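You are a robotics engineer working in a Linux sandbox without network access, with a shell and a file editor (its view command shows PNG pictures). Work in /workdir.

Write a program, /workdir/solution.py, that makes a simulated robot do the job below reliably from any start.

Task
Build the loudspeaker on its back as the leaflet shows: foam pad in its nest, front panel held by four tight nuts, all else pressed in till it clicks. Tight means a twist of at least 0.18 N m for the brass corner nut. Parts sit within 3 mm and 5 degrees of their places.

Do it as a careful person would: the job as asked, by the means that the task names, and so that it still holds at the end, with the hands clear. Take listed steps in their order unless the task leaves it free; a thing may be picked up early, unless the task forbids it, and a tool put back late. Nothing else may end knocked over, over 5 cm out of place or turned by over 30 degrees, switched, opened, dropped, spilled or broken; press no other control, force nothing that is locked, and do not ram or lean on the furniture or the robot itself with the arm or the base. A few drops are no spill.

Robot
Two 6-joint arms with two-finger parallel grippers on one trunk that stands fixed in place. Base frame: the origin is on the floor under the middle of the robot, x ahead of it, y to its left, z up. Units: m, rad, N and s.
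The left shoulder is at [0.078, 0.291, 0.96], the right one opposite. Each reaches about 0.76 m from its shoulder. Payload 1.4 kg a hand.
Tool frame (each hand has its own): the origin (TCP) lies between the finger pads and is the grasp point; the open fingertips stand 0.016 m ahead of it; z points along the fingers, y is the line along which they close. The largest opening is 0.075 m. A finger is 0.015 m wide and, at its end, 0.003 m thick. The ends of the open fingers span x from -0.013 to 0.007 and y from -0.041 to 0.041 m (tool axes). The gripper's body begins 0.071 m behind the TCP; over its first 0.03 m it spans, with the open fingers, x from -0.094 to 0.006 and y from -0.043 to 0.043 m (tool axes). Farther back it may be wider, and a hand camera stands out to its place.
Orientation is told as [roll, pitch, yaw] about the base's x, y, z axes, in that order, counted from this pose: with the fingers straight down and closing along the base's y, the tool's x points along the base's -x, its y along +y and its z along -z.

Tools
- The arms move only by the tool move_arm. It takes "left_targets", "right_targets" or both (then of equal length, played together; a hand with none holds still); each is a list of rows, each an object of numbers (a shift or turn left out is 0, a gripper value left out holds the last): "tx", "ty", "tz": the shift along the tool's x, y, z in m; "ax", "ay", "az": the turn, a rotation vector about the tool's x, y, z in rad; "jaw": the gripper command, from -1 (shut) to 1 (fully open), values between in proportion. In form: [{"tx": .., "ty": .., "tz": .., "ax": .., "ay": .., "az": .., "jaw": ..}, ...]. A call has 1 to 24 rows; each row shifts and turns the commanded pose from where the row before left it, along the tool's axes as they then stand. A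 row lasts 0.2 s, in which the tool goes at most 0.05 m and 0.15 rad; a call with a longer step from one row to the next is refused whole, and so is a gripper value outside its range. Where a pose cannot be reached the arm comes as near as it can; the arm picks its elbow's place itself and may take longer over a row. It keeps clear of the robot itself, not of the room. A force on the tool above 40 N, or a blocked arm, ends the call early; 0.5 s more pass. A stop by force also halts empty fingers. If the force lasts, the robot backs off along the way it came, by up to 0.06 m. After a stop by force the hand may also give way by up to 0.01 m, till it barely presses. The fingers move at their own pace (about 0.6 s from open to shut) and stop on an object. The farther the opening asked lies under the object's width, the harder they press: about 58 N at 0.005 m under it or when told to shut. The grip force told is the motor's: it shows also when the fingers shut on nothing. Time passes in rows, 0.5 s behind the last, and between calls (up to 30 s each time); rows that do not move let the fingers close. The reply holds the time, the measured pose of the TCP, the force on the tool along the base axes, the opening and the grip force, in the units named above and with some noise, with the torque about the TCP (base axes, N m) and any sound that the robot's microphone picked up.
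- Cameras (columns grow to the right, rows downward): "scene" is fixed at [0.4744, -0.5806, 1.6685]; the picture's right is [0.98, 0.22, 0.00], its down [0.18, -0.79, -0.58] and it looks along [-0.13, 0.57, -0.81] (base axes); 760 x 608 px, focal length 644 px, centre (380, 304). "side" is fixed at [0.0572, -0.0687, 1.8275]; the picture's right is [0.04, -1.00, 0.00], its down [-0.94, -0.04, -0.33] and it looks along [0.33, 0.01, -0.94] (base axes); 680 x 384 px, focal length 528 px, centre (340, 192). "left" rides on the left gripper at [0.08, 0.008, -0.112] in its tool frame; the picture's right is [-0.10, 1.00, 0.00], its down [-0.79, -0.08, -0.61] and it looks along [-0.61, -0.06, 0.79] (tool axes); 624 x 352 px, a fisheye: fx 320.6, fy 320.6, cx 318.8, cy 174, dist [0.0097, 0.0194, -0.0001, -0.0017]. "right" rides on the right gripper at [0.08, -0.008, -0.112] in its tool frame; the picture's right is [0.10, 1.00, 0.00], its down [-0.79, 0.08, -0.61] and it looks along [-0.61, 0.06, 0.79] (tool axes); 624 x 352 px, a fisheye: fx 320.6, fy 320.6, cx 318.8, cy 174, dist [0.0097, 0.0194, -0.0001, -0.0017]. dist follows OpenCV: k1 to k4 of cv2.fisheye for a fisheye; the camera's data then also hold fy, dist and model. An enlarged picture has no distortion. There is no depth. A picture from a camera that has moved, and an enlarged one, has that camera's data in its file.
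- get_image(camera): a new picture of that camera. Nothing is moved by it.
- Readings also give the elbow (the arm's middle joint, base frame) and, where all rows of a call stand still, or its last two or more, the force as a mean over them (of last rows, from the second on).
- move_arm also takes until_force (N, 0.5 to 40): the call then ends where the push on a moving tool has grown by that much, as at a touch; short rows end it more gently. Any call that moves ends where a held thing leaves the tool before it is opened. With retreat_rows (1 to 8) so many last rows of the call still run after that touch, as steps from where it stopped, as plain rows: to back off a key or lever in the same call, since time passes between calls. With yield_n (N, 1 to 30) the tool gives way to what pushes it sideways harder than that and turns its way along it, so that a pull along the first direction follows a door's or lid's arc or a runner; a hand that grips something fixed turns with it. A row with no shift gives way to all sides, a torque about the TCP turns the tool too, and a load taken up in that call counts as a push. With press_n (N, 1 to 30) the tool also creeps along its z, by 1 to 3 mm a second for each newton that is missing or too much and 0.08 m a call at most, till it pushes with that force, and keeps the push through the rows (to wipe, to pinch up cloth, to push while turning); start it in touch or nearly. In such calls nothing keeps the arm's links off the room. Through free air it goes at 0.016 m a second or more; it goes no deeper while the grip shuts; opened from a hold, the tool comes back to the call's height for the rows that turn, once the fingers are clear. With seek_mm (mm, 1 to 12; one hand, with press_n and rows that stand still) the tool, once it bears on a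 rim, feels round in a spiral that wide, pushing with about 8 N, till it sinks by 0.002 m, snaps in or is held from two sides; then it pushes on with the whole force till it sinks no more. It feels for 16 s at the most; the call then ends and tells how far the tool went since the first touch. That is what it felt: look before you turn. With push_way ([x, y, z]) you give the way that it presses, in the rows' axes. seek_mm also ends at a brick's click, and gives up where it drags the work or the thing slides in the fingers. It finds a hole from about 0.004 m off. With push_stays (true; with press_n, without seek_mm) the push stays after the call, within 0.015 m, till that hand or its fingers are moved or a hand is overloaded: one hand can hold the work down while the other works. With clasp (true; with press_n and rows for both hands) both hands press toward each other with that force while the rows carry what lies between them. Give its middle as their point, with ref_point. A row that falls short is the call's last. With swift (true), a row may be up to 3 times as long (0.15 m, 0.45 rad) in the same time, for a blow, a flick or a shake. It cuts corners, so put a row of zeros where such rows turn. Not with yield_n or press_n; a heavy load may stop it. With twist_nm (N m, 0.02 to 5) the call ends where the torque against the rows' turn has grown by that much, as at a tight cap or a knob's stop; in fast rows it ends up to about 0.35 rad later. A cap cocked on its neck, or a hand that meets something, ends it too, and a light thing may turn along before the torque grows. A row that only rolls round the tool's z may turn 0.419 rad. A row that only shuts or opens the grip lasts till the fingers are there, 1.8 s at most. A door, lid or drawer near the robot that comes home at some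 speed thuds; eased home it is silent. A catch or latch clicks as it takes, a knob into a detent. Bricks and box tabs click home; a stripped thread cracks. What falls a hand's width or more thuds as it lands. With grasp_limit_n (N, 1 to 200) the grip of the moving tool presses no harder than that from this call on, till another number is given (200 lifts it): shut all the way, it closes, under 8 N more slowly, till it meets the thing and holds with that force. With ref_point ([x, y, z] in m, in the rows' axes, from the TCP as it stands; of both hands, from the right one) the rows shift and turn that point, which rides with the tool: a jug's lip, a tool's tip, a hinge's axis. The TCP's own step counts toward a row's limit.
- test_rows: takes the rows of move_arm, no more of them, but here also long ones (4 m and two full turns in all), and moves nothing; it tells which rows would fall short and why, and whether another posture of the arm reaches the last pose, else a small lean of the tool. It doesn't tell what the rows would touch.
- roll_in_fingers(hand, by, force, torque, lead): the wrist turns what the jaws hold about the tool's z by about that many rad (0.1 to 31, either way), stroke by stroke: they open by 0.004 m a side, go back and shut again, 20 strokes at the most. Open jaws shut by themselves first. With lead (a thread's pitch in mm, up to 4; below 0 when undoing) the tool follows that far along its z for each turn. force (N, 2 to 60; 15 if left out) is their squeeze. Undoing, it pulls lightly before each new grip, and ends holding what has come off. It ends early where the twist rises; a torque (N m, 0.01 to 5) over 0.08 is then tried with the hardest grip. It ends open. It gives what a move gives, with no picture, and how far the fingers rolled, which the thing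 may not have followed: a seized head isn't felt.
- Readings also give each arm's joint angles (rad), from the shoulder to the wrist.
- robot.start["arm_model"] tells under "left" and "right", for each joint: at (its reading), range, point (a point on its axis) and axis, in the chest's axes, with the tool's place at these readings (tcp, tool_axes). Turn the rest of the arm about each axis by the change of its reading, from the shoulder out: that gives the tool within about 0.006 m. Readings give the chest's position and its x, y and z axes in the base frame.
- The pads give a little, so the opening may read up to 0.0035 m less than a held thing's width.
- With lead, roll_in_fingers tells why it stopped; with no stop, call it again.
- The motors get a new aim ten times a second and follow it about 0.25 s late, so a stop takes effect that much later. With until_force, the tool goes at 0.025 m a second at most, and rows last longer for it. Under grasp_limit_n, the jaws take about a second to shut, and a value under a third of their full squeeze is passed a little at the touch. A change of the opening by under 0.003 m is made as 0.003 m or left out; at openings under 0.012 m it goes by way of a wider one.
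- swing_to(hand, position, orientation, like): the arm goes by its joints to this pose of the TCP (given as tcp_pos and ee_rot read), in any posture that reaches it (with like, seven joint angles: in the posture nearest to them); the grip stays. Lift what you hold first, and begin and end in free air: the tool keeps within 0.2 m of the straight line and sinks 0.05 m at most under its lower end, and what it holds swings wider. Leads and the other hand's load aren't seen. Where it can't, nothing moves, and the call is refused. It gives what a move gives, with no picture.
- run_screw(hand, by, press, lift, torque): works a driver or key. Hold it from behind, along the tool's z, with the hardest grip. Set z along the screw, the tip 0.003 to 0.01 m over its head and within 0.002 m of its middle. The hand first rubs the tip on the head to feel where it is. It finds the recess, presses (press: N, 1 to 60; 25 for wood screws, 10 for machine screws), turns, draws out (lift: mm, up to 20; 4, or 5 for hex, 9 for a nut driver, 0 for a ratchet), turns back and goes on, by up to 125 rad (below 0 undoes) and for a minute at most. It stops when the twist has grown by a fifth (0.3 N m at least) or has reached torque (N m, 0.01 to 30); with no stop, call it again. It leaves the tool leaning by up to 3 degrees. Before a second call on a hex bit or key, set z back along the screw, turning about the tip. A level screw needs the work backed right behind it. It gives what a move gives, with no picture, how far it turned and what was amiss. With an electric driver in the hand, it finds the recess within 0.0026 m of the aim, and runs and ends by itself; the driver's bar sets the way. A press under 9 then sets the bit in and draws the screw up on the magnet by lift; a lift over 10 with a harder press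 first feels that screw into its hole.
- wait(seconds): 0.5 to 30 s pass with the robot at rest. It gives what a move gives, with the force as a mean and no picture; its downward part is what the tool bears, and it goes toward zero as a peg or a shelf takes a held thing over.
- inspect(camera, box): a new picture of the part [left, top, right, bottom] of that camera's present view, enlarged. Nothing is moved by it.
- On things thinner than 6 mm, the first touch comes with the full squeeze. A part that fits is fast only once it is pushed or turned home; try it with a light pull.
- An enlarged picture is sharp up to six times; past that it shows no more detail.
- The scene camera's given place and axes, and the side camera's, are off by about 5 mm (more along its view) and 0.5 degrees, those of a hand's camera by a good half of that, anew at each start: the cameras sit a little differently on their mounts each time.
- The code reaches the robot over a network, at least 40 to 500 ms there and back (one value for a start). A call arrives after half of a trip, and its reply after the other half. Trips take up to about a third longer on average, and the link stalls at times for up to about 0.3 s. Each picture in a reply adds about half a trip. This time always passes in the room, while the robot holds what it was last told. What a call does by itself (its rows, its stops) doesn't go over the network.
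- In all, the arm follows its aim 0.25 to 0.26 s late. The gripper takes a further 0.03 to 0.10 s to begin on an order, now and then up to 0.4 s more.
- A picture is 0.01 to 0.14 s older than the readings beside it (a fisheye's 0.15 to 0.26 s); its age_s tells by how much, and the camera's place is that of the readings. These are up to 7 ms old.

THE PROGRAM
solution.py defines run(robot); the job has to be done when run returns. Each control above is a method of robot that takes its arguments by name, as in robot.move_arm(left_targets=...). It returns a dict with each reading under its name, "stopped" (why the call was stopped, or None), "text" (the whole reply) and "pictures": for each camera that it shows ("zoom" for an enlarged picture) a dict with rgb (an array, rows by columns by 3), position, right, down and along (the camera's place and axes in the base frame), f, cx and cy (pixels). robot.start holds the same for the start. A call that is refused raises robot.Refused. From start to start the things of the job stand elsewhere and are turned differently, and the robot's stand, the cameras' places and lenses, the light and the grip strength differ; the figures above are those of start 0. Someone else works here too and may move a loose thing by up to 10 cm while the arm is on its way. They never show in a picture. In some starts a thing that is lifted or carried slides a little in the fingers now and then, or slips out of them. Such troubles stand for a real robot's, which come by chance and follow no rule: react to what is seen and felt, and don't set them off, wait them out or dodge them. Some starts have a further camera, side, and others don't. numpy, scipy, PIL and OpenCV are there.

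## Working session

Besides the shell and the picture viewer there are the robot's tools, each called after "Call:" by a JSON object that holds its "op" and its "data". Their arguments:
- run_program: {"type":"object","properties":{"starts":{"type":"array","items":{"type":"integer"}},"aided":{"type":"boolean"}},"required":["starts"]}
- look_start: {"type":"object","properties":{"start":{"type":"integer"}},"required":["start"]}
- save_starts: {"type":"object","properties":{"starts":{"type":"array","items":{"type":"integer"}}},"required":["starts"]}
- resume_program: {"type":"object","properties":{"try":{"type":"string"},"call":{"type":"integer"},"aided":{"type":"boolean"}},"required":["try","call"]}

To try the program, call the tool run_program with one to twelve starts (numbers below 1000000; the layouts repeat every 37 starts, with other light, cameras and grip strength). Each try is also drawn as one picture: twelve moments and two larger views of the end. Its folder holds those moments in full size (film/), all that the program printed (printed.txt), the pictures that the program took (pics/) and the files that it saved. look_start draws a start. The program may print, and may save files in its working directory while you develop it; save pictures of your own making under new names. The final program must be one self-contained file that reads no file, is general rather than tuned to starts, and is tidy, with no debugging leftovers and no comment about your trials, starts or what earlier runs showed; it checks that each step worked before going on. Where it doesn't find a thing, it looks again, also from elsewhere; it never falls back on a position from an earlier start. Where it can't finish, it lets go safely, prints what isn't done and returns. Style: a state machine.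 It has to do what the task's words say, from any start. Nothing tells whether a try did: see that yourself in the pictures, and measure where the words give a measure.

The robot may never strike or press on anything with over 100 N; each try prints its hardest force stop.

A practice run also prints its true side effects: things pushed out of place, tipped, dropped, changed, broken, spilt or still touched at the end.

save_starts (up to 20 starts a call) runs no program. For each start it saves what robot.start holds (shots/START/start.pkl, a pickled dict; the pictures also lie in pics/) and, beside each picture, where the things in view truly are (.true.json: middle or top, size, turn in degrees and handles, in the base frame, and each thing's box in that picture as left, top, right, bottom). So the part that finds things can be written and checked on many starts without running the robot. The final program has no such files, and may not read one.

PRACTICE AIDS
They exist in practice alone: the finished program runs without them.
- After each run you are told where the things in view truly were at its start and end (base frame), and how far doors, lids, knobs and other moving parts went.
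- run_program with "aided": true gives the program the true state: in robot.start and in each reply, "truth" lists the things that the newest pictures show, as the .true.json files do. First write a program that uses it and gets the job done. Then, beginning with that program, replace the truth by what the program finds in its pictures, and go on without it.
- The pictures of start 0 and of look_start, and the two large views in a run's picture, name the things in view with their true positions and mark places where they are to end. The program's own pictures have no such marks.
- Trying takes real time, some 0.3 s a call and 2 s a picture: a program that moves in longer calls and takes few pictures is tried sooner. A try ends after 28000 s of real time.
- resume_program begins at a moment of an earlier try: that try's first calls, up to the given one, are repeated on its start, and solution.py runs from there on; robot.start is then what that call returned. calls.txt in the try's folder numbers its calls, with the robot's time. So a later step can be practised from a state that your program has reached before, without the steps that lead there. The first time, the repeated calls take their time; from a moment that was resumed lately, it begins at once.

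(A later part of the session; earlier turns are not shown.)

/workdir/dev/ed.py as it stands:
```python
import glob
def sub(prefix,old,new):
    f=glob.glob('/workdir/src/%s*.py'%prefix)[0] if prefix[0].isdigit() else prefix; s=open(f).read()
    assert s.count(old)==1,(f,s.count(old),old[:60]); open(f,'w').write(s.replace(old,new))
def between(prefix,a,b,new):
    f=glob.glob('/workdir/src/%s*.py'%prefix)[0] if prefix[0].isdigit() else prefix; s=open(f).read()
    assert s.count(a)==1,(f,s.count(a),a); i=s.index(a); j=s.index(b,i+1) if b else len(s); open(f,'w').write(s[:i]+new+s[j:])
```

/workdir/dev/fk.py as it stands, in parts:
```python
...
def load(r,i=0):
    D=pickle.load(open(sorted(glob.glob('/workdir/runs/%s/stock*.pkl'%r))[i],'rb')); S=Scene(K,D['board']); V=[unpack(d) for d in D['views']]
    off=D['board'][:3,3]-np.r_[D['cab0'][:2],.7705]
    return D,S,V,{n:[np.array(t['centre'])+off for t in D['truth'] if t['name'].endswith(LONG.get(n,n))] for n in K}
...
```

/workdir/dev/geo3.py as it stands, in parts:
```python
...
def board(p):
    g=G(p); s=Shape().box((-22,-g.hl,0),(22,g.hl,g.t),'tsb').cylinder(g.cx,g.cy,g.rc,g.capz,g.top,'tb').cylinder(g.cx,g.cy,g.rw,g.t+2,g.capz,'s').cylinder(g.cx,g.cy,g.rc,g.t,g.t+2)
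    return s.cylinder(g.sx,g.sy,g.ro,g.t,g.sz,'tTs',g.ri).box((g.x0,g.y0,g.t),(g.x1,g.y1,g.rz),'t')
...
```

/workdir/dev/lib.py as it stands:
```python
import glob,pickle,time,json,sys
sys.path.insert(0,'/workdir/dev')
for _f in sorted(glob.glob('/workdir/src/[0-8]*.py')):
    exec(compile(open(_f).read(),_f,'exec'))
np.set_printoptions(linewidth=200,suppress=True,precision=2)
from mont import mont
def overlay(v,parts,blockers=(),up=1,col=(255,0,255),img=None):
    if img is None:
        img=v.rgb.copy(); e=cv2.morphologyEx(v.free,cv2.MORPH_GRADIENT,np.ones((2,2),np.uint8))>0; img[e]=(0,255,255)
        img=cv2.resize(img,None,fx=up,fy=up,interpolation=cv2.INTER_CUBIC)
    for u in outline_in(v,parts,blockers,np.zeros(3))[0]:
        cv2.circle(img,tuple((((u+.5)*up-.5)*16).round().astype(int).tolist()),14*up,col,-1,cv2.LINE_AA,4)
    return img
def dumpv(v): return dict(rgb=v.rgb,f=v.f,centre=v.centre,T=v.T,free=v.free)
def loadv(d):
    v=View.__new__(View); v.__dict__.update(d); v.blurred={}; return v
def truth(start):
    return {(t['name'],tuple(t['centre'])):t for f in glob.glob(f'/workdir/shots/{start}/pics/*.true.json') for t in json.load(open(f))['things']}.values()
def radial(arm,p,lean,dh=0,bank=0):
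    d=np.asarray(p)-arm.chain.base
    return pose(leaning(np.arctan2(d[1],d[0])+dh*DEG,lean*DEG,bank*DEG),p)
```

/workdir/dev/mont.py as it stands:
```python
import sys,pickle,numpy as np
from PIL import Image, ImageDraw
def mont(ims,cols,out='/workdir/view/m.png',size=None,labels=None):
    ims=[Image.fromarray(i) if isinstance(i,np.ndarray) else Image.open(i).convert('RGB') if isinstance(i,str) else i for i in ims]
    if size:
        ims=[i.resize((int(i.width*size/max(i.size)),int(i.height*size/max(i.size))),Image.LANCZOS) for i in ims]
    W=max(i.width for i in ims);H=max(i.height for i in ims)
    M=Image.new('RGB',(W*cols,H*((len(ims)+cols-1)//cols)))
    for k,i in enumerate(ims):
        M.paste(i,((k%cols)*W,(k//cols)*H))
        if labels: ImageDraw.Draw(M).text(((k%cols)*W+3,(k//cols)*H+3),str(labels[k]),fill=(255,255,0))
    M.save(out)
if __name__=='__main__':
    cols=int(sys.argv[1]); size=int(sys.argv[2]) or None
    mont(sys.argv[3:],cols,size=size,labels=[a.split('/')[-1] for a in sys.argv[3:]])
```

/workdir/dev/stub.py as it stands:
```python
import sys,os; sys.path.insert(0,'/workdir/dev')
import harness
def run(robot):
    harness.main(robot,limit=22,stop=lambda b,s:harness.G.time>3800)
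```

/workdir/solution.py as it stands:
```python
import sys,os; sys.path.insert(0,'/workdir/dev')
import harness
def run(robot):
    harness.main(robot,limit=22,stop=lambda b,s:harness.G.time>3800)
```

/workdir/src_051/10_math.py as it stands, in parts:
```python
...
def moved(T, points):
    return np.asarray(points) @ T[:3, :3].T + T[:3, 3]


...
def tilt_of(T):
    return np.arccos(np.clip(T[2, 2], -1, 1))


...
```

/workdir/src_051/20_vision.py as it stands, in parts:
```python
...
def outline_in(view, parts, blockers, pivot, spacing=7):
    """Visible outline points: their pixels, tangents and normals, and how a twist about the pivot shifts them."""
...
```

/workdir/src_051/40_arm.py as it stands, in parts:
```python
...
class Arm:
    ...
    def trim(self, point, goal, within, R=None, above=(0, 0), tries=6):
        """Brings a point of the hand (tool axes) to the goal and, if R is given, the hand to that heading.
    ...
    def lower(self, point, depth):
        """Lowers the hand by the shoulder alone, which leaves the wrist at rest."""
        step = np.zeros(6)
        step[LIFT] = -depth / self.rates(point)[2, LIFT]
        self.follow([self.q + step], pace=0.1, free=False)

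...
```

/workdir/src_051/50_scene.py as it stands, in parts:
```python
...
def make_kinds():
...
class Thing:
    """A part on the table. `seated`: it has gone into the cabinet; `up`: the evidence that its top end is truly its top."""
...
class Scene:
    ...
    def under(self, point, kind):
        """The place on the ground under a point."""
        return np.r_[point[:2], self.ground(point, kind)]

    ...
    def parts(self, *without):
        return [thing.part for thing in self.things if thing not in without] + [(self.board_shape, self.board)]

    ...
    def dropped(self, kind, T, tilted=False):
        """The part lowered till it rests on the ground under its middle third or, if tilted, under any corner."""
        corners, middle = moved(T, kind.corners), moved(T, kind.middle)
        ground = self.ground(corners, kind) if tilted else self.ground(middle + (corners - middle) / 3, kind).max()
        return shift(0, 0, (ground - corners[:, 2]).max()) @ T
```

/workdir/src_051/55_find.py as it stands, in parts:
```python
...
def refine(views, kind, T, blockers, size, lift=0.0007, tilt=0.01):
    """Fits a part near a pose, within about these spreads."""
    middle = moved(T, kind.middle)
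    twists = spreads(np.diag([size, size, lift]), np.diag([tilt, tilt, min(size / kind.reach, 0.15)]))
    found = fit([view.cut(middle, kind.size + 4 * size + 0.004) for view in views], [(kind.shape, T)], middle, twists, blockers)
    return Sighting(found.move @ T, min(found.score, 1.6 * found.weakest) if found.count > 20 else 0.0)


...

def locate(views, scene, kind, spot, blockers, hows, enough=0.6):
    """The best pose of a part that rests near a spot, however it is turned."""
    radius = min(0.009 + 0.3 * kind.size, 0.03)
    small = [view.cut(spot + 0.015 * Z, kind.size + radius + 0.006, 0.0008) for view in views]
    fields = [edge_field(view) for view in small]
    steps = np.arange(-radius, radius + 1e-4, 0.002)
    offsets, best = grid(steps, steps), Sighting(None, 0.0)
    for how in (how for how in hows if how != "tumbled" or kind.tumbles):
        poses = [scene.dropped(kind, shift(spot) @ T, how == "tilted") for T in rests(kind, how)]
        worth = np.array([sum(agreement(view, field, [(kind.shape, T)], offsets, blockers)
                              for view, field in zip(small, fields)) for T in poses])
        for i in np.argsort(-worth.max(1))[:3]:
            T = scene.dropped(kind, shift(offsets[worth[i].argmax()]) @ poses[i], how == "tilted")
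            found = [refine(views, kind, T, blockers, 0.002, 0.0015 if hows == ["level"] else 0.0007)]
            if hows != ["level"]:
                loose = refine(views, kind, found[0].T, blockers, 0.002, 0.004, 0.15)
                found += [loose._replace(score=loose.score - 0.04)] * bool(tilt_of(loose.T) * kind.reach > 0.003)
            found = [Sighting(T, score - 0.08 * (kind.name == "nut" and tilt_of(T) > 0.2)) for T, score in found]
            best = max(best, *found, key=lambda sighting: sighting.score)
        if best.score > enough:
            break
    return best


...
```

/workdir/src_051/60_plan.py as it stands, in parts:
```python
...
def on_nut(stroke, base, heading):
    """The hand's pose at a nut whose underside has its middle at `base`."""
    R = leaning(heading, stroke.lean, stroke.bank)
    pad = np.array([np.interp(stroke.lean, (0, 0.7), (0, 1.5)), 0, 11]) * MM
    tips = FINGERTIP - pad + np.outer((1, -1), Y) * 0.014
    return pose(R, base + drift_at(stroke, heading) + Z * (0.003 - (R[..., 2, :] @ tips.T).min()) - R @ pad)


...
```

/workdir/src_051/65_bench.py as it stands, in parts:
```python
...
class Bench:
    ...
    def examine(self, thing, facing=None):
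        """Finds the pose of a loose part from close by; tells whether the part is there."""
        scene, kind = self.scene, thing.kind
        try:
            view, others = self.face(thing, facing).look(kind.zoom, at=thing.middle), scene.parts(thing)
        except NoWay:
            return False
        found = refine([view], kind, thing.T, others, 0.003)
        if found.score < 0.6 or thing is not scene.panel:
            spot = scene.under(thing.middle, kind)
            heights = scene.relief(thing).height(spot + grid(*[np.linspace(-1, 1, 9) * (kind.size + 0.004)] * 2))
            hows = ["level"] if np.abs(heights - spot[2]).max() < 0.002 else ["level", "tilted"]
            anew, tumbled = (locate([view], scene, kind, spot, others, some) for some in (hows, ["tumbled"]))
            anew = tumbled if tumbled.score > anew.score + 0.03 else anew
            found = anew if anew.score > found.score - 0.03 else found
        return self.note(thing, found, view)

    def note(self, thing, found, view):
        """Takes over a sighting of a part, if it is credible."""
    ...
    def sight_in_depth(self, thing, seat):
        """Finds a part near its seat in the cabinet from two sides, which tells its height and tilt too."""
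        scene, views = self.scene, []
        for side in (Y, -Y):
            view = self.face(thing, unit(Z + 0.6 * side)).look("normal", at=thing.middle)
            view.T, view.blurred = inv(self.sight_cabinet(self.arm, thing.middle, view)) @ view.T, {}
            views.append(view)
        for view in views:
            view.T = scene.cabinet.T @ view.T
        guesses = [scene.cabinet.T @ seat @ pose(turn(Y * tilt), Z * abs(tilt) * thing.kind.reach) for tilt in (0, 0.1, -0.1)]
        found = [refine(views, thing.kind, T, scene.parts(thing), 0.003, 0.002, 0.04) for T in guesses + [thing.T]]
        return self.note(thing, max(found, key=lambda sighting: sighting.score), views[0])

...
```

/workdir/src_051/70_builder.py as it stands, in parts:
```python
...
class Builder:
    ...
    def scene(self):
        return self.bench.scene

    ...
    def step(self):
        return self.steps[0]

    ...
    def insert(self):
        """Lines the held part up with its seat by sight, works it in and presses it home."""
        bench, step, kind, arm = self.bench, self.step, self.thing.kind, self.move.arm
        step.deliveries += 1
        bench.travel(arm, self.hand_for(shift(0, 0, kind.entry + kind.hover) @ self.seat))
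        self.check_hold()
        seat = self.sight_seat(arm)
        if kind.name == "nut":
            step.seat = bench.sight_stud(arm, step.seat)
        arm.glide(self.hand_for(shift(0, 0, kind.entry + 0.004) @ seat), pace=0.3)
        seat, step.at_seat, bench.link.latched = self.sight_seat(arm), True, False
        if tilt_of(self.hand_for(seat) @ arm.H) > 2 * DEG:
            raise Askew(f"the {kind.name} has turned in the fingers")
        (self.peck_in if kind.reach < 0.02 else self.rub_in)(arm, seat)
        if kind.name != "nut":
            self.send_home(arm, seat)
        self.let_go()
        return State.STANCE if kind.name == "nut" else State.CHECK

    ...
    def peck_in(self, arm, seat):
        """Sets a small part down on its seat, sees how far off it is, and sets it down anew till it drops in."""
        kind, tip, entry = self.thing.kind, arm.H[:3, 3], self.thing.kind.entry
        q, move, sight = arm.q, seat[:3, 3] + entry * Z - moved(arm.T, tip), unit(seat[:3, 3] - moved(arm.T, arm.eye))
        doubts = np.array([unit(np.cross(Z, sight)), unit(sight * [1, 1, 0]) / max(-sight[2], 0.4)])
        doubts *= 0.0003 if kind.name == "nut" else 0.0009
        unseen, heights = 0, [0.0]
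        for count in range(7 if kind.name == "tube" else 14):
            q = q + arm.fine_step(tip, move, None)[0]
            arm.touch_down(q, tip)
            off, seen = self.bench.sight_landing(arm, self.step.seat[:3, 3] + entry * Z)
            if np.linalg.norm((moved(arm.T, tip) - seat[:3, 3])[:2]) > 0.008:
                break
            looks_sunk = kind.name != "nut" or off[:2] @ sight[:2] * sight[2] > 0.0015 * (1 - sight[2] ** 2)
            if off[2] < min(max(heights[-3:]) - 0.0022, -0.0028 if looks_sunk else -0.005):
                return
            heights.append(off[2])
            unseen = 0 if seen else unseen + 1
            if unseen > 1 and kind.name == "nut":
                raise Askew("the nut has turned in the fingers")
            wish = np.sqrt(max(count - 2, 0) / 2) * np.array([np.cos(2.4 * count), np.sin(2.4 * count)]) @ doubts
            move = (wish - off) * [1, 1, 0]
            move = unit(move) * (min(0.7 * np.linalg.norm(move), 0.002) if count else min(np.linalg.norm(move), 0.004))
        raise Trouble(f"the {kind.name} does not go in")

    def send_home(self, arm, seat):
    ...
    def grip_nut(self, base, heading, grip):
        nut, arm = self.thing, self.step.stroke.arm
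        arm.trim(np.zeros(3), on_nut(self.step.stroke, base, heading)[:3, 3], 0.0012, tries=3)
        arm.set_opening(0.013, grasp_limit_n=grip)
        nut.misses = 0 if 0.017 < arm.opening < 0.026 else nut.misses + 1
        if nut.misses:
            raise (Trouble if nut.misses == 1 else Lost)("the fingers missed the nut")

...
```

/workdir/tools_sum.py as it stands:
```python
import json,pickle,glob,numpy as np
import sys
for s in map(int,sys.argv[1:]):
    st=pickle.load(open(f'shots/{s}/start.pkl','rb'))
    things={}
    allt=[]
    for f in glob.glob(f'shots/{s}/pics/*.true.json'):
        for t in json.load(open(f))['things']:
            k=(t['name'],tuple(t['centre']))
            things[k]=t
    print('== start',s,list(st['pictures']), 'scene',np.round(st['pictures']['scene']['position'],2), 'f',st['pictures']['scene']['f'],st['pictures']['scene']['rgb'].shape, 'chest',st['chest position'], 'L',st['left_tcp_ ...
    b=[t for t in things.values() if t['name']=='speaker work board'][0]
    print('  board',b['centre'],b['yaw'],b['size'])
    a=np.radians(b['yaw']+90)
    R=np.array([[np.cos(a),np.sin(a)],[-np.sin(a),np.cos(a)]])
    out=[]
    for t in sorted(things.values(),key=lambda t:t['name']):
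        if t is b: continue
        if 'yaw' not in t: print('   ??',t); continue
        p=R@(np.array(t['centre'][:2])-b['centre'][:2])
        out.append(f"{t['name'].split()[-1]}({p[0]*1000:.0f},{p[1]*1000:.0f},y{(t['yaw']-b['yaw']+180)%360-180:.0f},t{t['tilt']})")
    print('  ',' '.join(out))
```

```bash
cd /workdir/dev && cat > /tmp/e.py <<'E'
import sys; sys.path.insert(0,'/workdir/dev')
from ed import *
sub('55','''def locate(views,''','''def traces_board(view, part, board):
    """Whether the outline of a part runs round a corner of the work board, which looks much like it."""
    points = outline_in(view, [part], (), np.zeros(3))[-1]
    rays = points - view.eye
    behind = moved(inv(board), points + rays * (board[2, 3] - points[:, 2:]) / rays[:, 2:])
    return (np.abs((np.abs(behind[:, :2]) / MM - BOARD_HALF).max(1)) < 8).sum() > 0.4 * len(points)


def locate(views,''')
sub('55','''            found = [Sighting(T, score - 0.08 * (kind.name == "nut" and tilt_of(T) > 0.2)) for T, score in found]
            best = max(best, *found, key=lambda sighting: sighting.score)
''','''            found = [Sighting(T, score - 0.08 * (kind.name == "nut" and tilt_of(T) > 0.2)) for T, score in found
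                     if not (how == "tumbled" and kind.turns and traces_board(views[0], (kind.shape, T), scene.board))]
            best = max([best] + found, key=lambda sighting: sighting.score)
''')
sub('65','''        found = [refine(views, thing.kind, T, scene.parts(thing), 0.003, 0.002, 0.04) for T in guesses + [thing.T]]
''','''        guesses.append(scene.dropped(thing.kind, thing.T))
        found = [refine(views, thing.kind, T, scene.parts(thing), 0.003, 0.002, 0.04) for T in guesses]
''')
sub('70','''        unseen, heights = 0, [0.0]
''','''        unseen, heights = 0, [-0.0018 if kind.name == "nut" else 0.0]
''')
sub('70','''        if kind.name != "nut":
            self.send_home(arm, seat)
''','''        if kind.name == "nut":
            arm.lower(arm.H[:3, 3], 0.004)
        else:
            self.send_home(arm, seat)
''')
sub('70','''        nut, arm = self.thing, self.step.stroke.arm
        arm.trim(np.zeros(3), on_nut(self.step.stroke, base, heading)[:3, 3], 0.0012, tries=3)
''','''        nut, arm = self.thing, self.step.stroke.arm
        for within in (0.0012, 0.0025):
            arm.trim(np.zeros(3), on_nut(self.step.stroke, base, heading)[:3, 3], within, tries=3)
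''')
E
python3 /tmp/e.py; cat > t33.py <<'E'
from harness import *
import sys
kinds=make_kinds()
for a in sys.argv[1:]:
    r,n=a.split(':'); d=pickle.load(open('/workdir/runs/%s/v%03d.pkl'%(r,int(n)),'rb'))
    v=loadv(dict(rgb=cv2.imdecode(d['png'],1),free=cv2.imdecode(d['free'],0),f=d['f'],centre=d['centre'],T=d['T']))
    S=Scene(kinds,d['board']); S.things=[Thing(kinds[k],T,s) for k,T,s in d['things']]; S.cabinet=S.things[0]; S.panel=[t for t in S.things if t.kind.name=='panel'][0]
    t=S.things[d['index']]; spot=S.under(t.middle,t.kind)
    f=locate([v],S,t.kind,spot,S.parts(t),['tumbled']); g=locate([v],S,t.kind,spot,S.parts(t),['level','tilted'])
    print(a,traces_board(v,t.part,S.board),'tumbled %.2f'%f.score,f.T is not None and round(np.degrees(tilt_of(f.T))),'level %.2f'%g.score)
E
export OMP_NUM_THREADS=1; cd /workdir; L=$(grep -H "see crossover" runs/04[5-8]*/log.txt runs/05[01]*/log.txt | awk '{t=0; for(i=1;i<=NF;i++) if($i=="tilt") t=$(i+1); if(t>60 && $6>0.3) {split($1,a,"/"); print a[2] ":" substr($NF,2)}}'); cd dev; python3 t33.py $L
```

```text
045_start42:5 False tumbled 0.51 108 level 0.15
045_start42:6 False tumbled 0.55 108 level 0.36
045_start42:7 False tumbled 0.43 106 level 0.33
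046_start79:10 False tumbled 0.53 108 level 0.11
046_start79:11 False tumbled 0.55 108 level 0.15
046_start79:12 False tumbled 0.52 108 level 0.14
046_start79:13 False tumbled 0.58 108 level 0.40
046_start79:14 False tumbled 0.33 103 level 0.30
047_start115:1 False tumbled 0.35 177 level 0.56
047_start115:2 False tumbled 0.43 176 level 0.58
047_start115:3 False tumbled 0.41 147 level 0.53
048_start122:8 False tumbled 0.49 174 level 0.78
048_start122:9 False tumbled 0.66 170 level 0.62
048_start122:10 False tumbled 0.48 180 level 0.67
048_start122:11 False tumbled 0.54 177 level 0.77
048_start122:12 False tumbled 0.62 157 level 0.79
048_start122:14 False tumbled 0.51 180 level 0.66
048_start122:18 False tumbled 0.60 152 level 0.22
048_start122:19 False tumbled 0.75 150 level 0.33
048_start122:20 False tumbled 0.73 150 level 0.19
048_start122:22 False tumbled 0.67 101 level 0.25
048_start122:23 False tumbled 0.66 101 level 0.26
048_start122:24 False tumbled 0.67 100 level 0.19
051_start158:3 True tumbled 0.00 False level 0.35
051_start158:5 True tumbled 0.00 False level 0.28
051_start158:6 True tumbled 0.00 False level 0.33
051_start158:7 True tumbled 0.00 False level 0.32
051_start158:8 True tumbled 0.00 False level 0.36
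051_start160:4 True tumbled 0.00 False level 0.26
051_start160:6 True tumbled 0.00 False level 0.27
```

```bash
cd /workdir && python3 dev/mont.py 3 400 runs/047_start115/my00[123]_* runs/048_start122/my0{08,09,12}_*; grep -h "see crossover" runs/047_start115/log.txt | head -5 | cut -c1-140; grep -h "see crossover" runs/048_start122/log.txt | sed -n 4,12p | cut -c1-140
```

```text
   see crossover l -45/-10/-0 0.56 moved [1.2 -4.8 -22.3] 169.4deg tilt 174 err [-0.5 0.1 21.4] y121 t0 #1
   see crossover l -60/-4/-6 0.61 moved [0.6 0.3 -2.3] 1.5deg tilt 175 err [-1.1 -0.2 23.8] y121 t0 #2
   see crossover l -59/-4/-5 0.46 moved [0.1 -0.3 0.1] 0.9deg tilt 175 err [-1.8 0.4 23.5] y121 t0 #3
   see crossover l 150/-10/-0 0.71 moved [4.3 2.4 1.4] 180.0deg tilt 0 err [-2.7 1.6 -1.4] y-92 t0 #5
   see crossover l 58/20/-0 0.71 moved [-0.5 1.0 0.0] 0.4deg tilt 0 err [-2.2 0.6 -1.4] y-92 t0 #6
   see crossover l 86/-35/0 0.59 moved [0.8 -0.4 0.1] 1.0deg tilt 180 err [1.8 -0.2 10.9] y86 t0 #11
   see crossover l 120/-10/-0 0.61 moved [0.9 2.0 -6.3] 177.6deg tilt 147 err [-0.1 -2.2 17.2] y84 t0 #12
   see crossover l 84/18/-0 0.27 moved [0.0 0.0 0.0] 0.0deg tilt 147 err [-0.1 -2.2 17.2] y84 t0 #13
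   see crossover l -90/-10/0 0.63 moved [-0.7 10.8 -15.5] 159.1deg tilt 180 err [2.3 -1.2 10.8] y84 t0 #14
   see crossover l 84/44/0 0.22 moved [0.0 0.0 0.0] 0.0deg tilt 180 err [2.3 -1.2 10.8] y84 t0 #15
   see crossover l 84/45/-0 0.20 moved [0.0 0.0 0.0] 0.0deg tilt 180 err [2.3 -1.1 10.8] y84 t0 #16
   see crossover l -90/-10/-0 0.53 moved [-3.7 -23.3 -16.8] 84.7deg tilt 174 err [2.9 -5.4 -4.1] y89 t150 #18
   see crossover l 90/-40/-1 0.54 moved [2.6 -3.8 -0.1] 2.0deg tilt 174 err [0.3 -1.7 -4.0] y89 t150 #19
   see crossover l 89/-41/0 0.57 moved [-1.5 -2.0 -2.2] 2.2deg tilt 172 err [2.1 0.3 -1.7] y89 t151 #20
```

View /workdir/view/m.png

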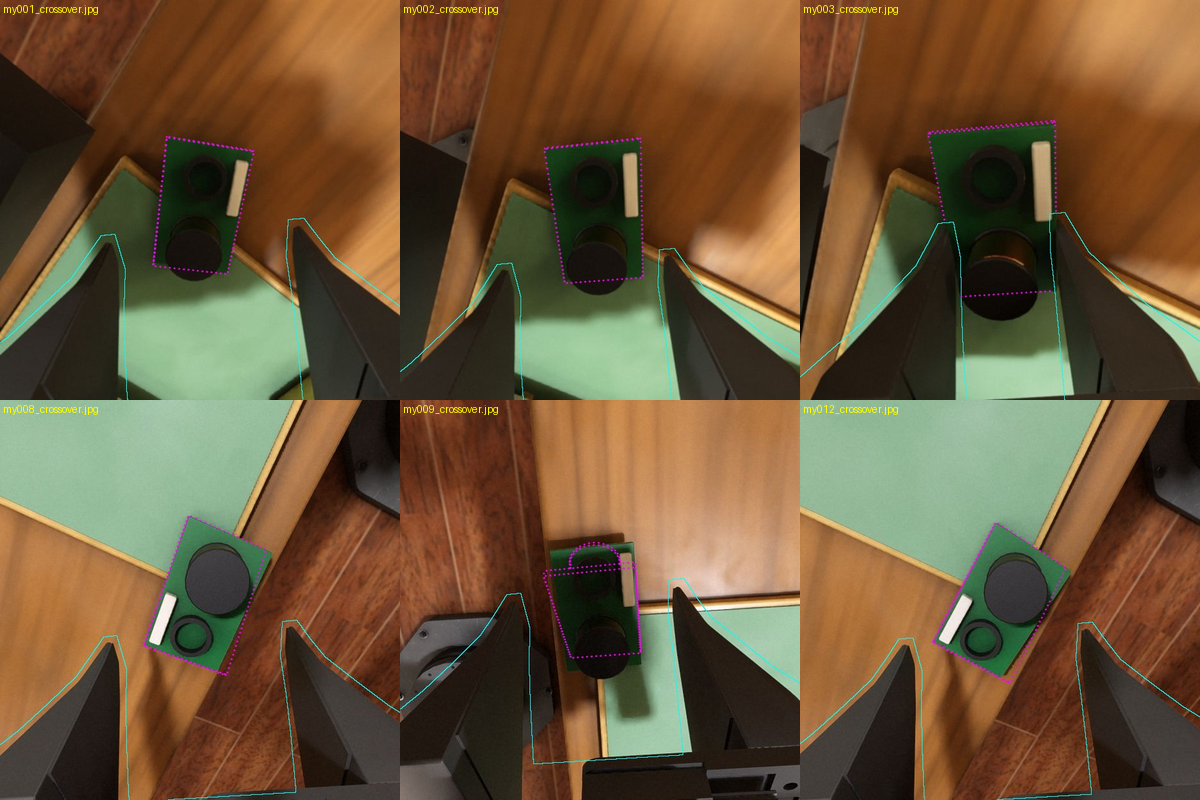

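```bash
cd /workdir/dev && cat > /tmp/e.py <<'E'
import sys; sys.path.insert(0,'/workdir/dev')
from ed import *
sub('65','''            anew = tumbled if tumbled.score > anew.score + 0.03 else anew
            found = anew if anew.score > found.score - 0.03 else found
        return self.note(thing, found, view)
''','''            anew = tumbled if tumbled.score > anew.score + (0.12 if kind.turns else 0.03) else anew
            found = anew if anew.score > max(found.score - 0.03, SEEN) else found
        elsewhere = np.linalg.norm(moved(found.T, kind.middle) - thing.middle) > 0.012
        return (found.score > 0.4 or not elsewhere) and self.note(thing, found, view)
''')
E
python3 /tmp/e.py; cd /workdir
cat dev/mc.py; cat dev/tumble.py; python3 tools_sum.py 2>/dev/null | head -3; ls runs | sed 's/_start/ /' | awk '{a[$1]=a[$1]" "$2} END {for(k in a) if(k>=41) print k":"a[k]}' | sort
```

```text
"""dev: random displacements of parts; which leave no way?"""
from harness import *
import sys,re
rng=np.random.default_rng(int(sys.argv[1])); N=int(sys.argv[2]); names=sys.argv[3].split(',')
for run in sys.argv[4:]:
  L=open('/workdir/runs/%s/log.txt'%run).read()
  for name in names:
    c=[int(x) for x in re.findall(r'^PLAN %s c(\d+).*\n +plan %s'%(name,name),L,re.M)][0]
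    restore('/workdir/runs/%s/ck%04d.pkl'%(run,c),None); b=G.b; S=b.scene; t=b.thing; T0=t.T; seat=b.seat; all_=list(S.things); res=[]; n=0
    if t.up<0: t.flip(); T0=t.T
    rel=S.relief(t)
    for k in range(2000):
        if n>=N: break
        a=rng.uniform(0,6.28); d=rng.uniform(.03,.1); T=shift(d*np.cos(a),d*np.sin(a),0)@T0
        m=moved(inv(S.board)@T,t.kind.middle); skin=moved(T,t.kind.skin); low=skin[:,2].min()
        i,j=np.moveaxis(rel.cells(skin),-1,0); h=rel.layers[2][i,j]*rel.UNIT
        if ((h>low+.001)&(h<.9)&(skin[:,0]>.19)).any() or m[0]<-.15 or abs(m[1])>.38 or m[0]>.15: continue
        n+=1; t.T=T; ok=None
        for lab,f,things in (('',0,all_),('L',4,all_),('N',4,[x for x in all_ if x.seated or x is t or x is S.panel])):
            t.failures=f; S.things=things
            try: plan_move(S,b.bench.arms,t,seat); ok=lab; break
            except NoWay: pass
        S.things=all_
        if ok!='': res.append('%s(%.0f,%.0f)'%(ok or 'XX',m[0]/MM,m[1]/MM))
    print(run[-3:],'%.2f'%S.board[0,3],name,n,' '.join(res),flush=True)
"""dev: lay parts in tumbled poses, then let the state machine right them."""
import harness
from harness import *
def lay(b,thing,tilt,drop):
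    S,arms,kind=b.scene,b.bench.arms,thing.kind; g=kind.righting; rel,cr=S.relief(thing),S.relief()
    start=[stands(a,cr,kind,g,thing.T,PICK_LIFT) for a in arms]; best=None
    places=restings(S,rel,kind,free_spots(S,cr,arms,kind)[:7],[np.array([*tilt,0])*DEG])
    for T in [T for T in places if T[2,2]<.99]:
        for a,here in zip(arms,start):
            if not np.isfinite(here[0].min()): continue
            there=stands(a,rel,kind,g,shift(0,0,drop)@T,PICK_LIFT); c=here[0]+there[0]+g.cost; i=c.argmin()
            if best is None or c[i]<best.cost: best=Move(c[i],a,g.G[i],g.width[i],Stand(here[1][i],here[2][i]),Stand(there[1][i],there[2][i]))
    if best is None or not np.isfinite(best.cost): log('LAY none',kind.name,tilt); return False
    log('LAY',kind.name,tilt,'%.1f'%best.cost,hl(best.pick.T),hl(best.place.T))
    b.move,b.final=best,False
    s=b.enter(State.PICK)
    if s is not State.SET_DOWN: return False
    b.enter(s); return True
def until(b,state,ends):
    while state not in ends and state is not State.DONE:
        try: state=b.enter(state)
        except Exception as t: b.trouble,state=t,State.RECOVER; b.step.troubles+=1
        if state is State.PICK and b.final and State.INSERT in ends: break
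    return state
def main(robot,jobs,then=(),limit=14):
    G.stop=lambda b,s:G.time>3000; G.limit=limit; G.t0=time.time()
    b=G.b=Builder(robot); G.cab=[t for t in robot.start['truth'] if 'cabinet' in t['name']][0]; G.cab0=G.cab['centre']; G.colour=[0]
    until(b,State.SURVEY,[State.CHOOSE]); steps=list(b.steps); slide=Builder.slide_wanted; Builder.slide_wanted=lambda s:np.zeros(3); b.rescues=9
    out=[]
    for name,tilts in jobs:
        b.steps=[Step(*[s for s in LEAFLET if s[0]==name][0])]
        state=until(b,State.CHOOSE,[State.PLAN]); thing=b.thing
        for *tilt,drop in tilts:
            for k in range(2):
                if state is State.DONE: break
                try: ok=lay(b,b.thing,tilt,drop); state=State.LOOK
                except Exception as t:
                    if not isinstance(t,Trouble): raise
                    b.trouble,state,ok=t,State.RECOVER,False
                state=until(b,state,[State.PLAN])
                if ok: break
            out.append('%s%s=%.0f/%s'%(name[:3],tilt,np.degrees(tilt_of(b.thing.T)),true_of(b.thing).split()[-1]))
        if state is not State.DONE: state=until(b,state,[State.INSERT])
        out.append('->%s;'%true_of(b.thing).split()[-1])
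        if state is State.DONE: break
        if name=='nut':
            for other in b.scene.loose('nut'): other.failures=float(other is not b.thing)
    print(*out); Builder.slide_wanted=slide
    if then and state is not State.DONE:
        b.steps=[steps[i] for i in then]; b.run(State.CHOOSE)
    print('left:',[s.name for s in b.steps],'t %.0f cpu %.0f'%(G.time,time.process_time()),*G.notes[:12])
```

```bash
cd /workdir && sed -i 's/limit=22/limit=30/' dev/stub.py && cp dev/stub.py solution.py && cd dev && python3 names.py | grep -v "unused local"; df -h /workdir | tail -1
```

```text
unused: ['run']
unused methods: ['survey', 'choose', 'slide', 'search', 'plan', 'check', 'stance', 'screw', 'tighten', 'recover', 'finish']
long lines: []
/dev/vda        252G   18G   64G  22% /
```

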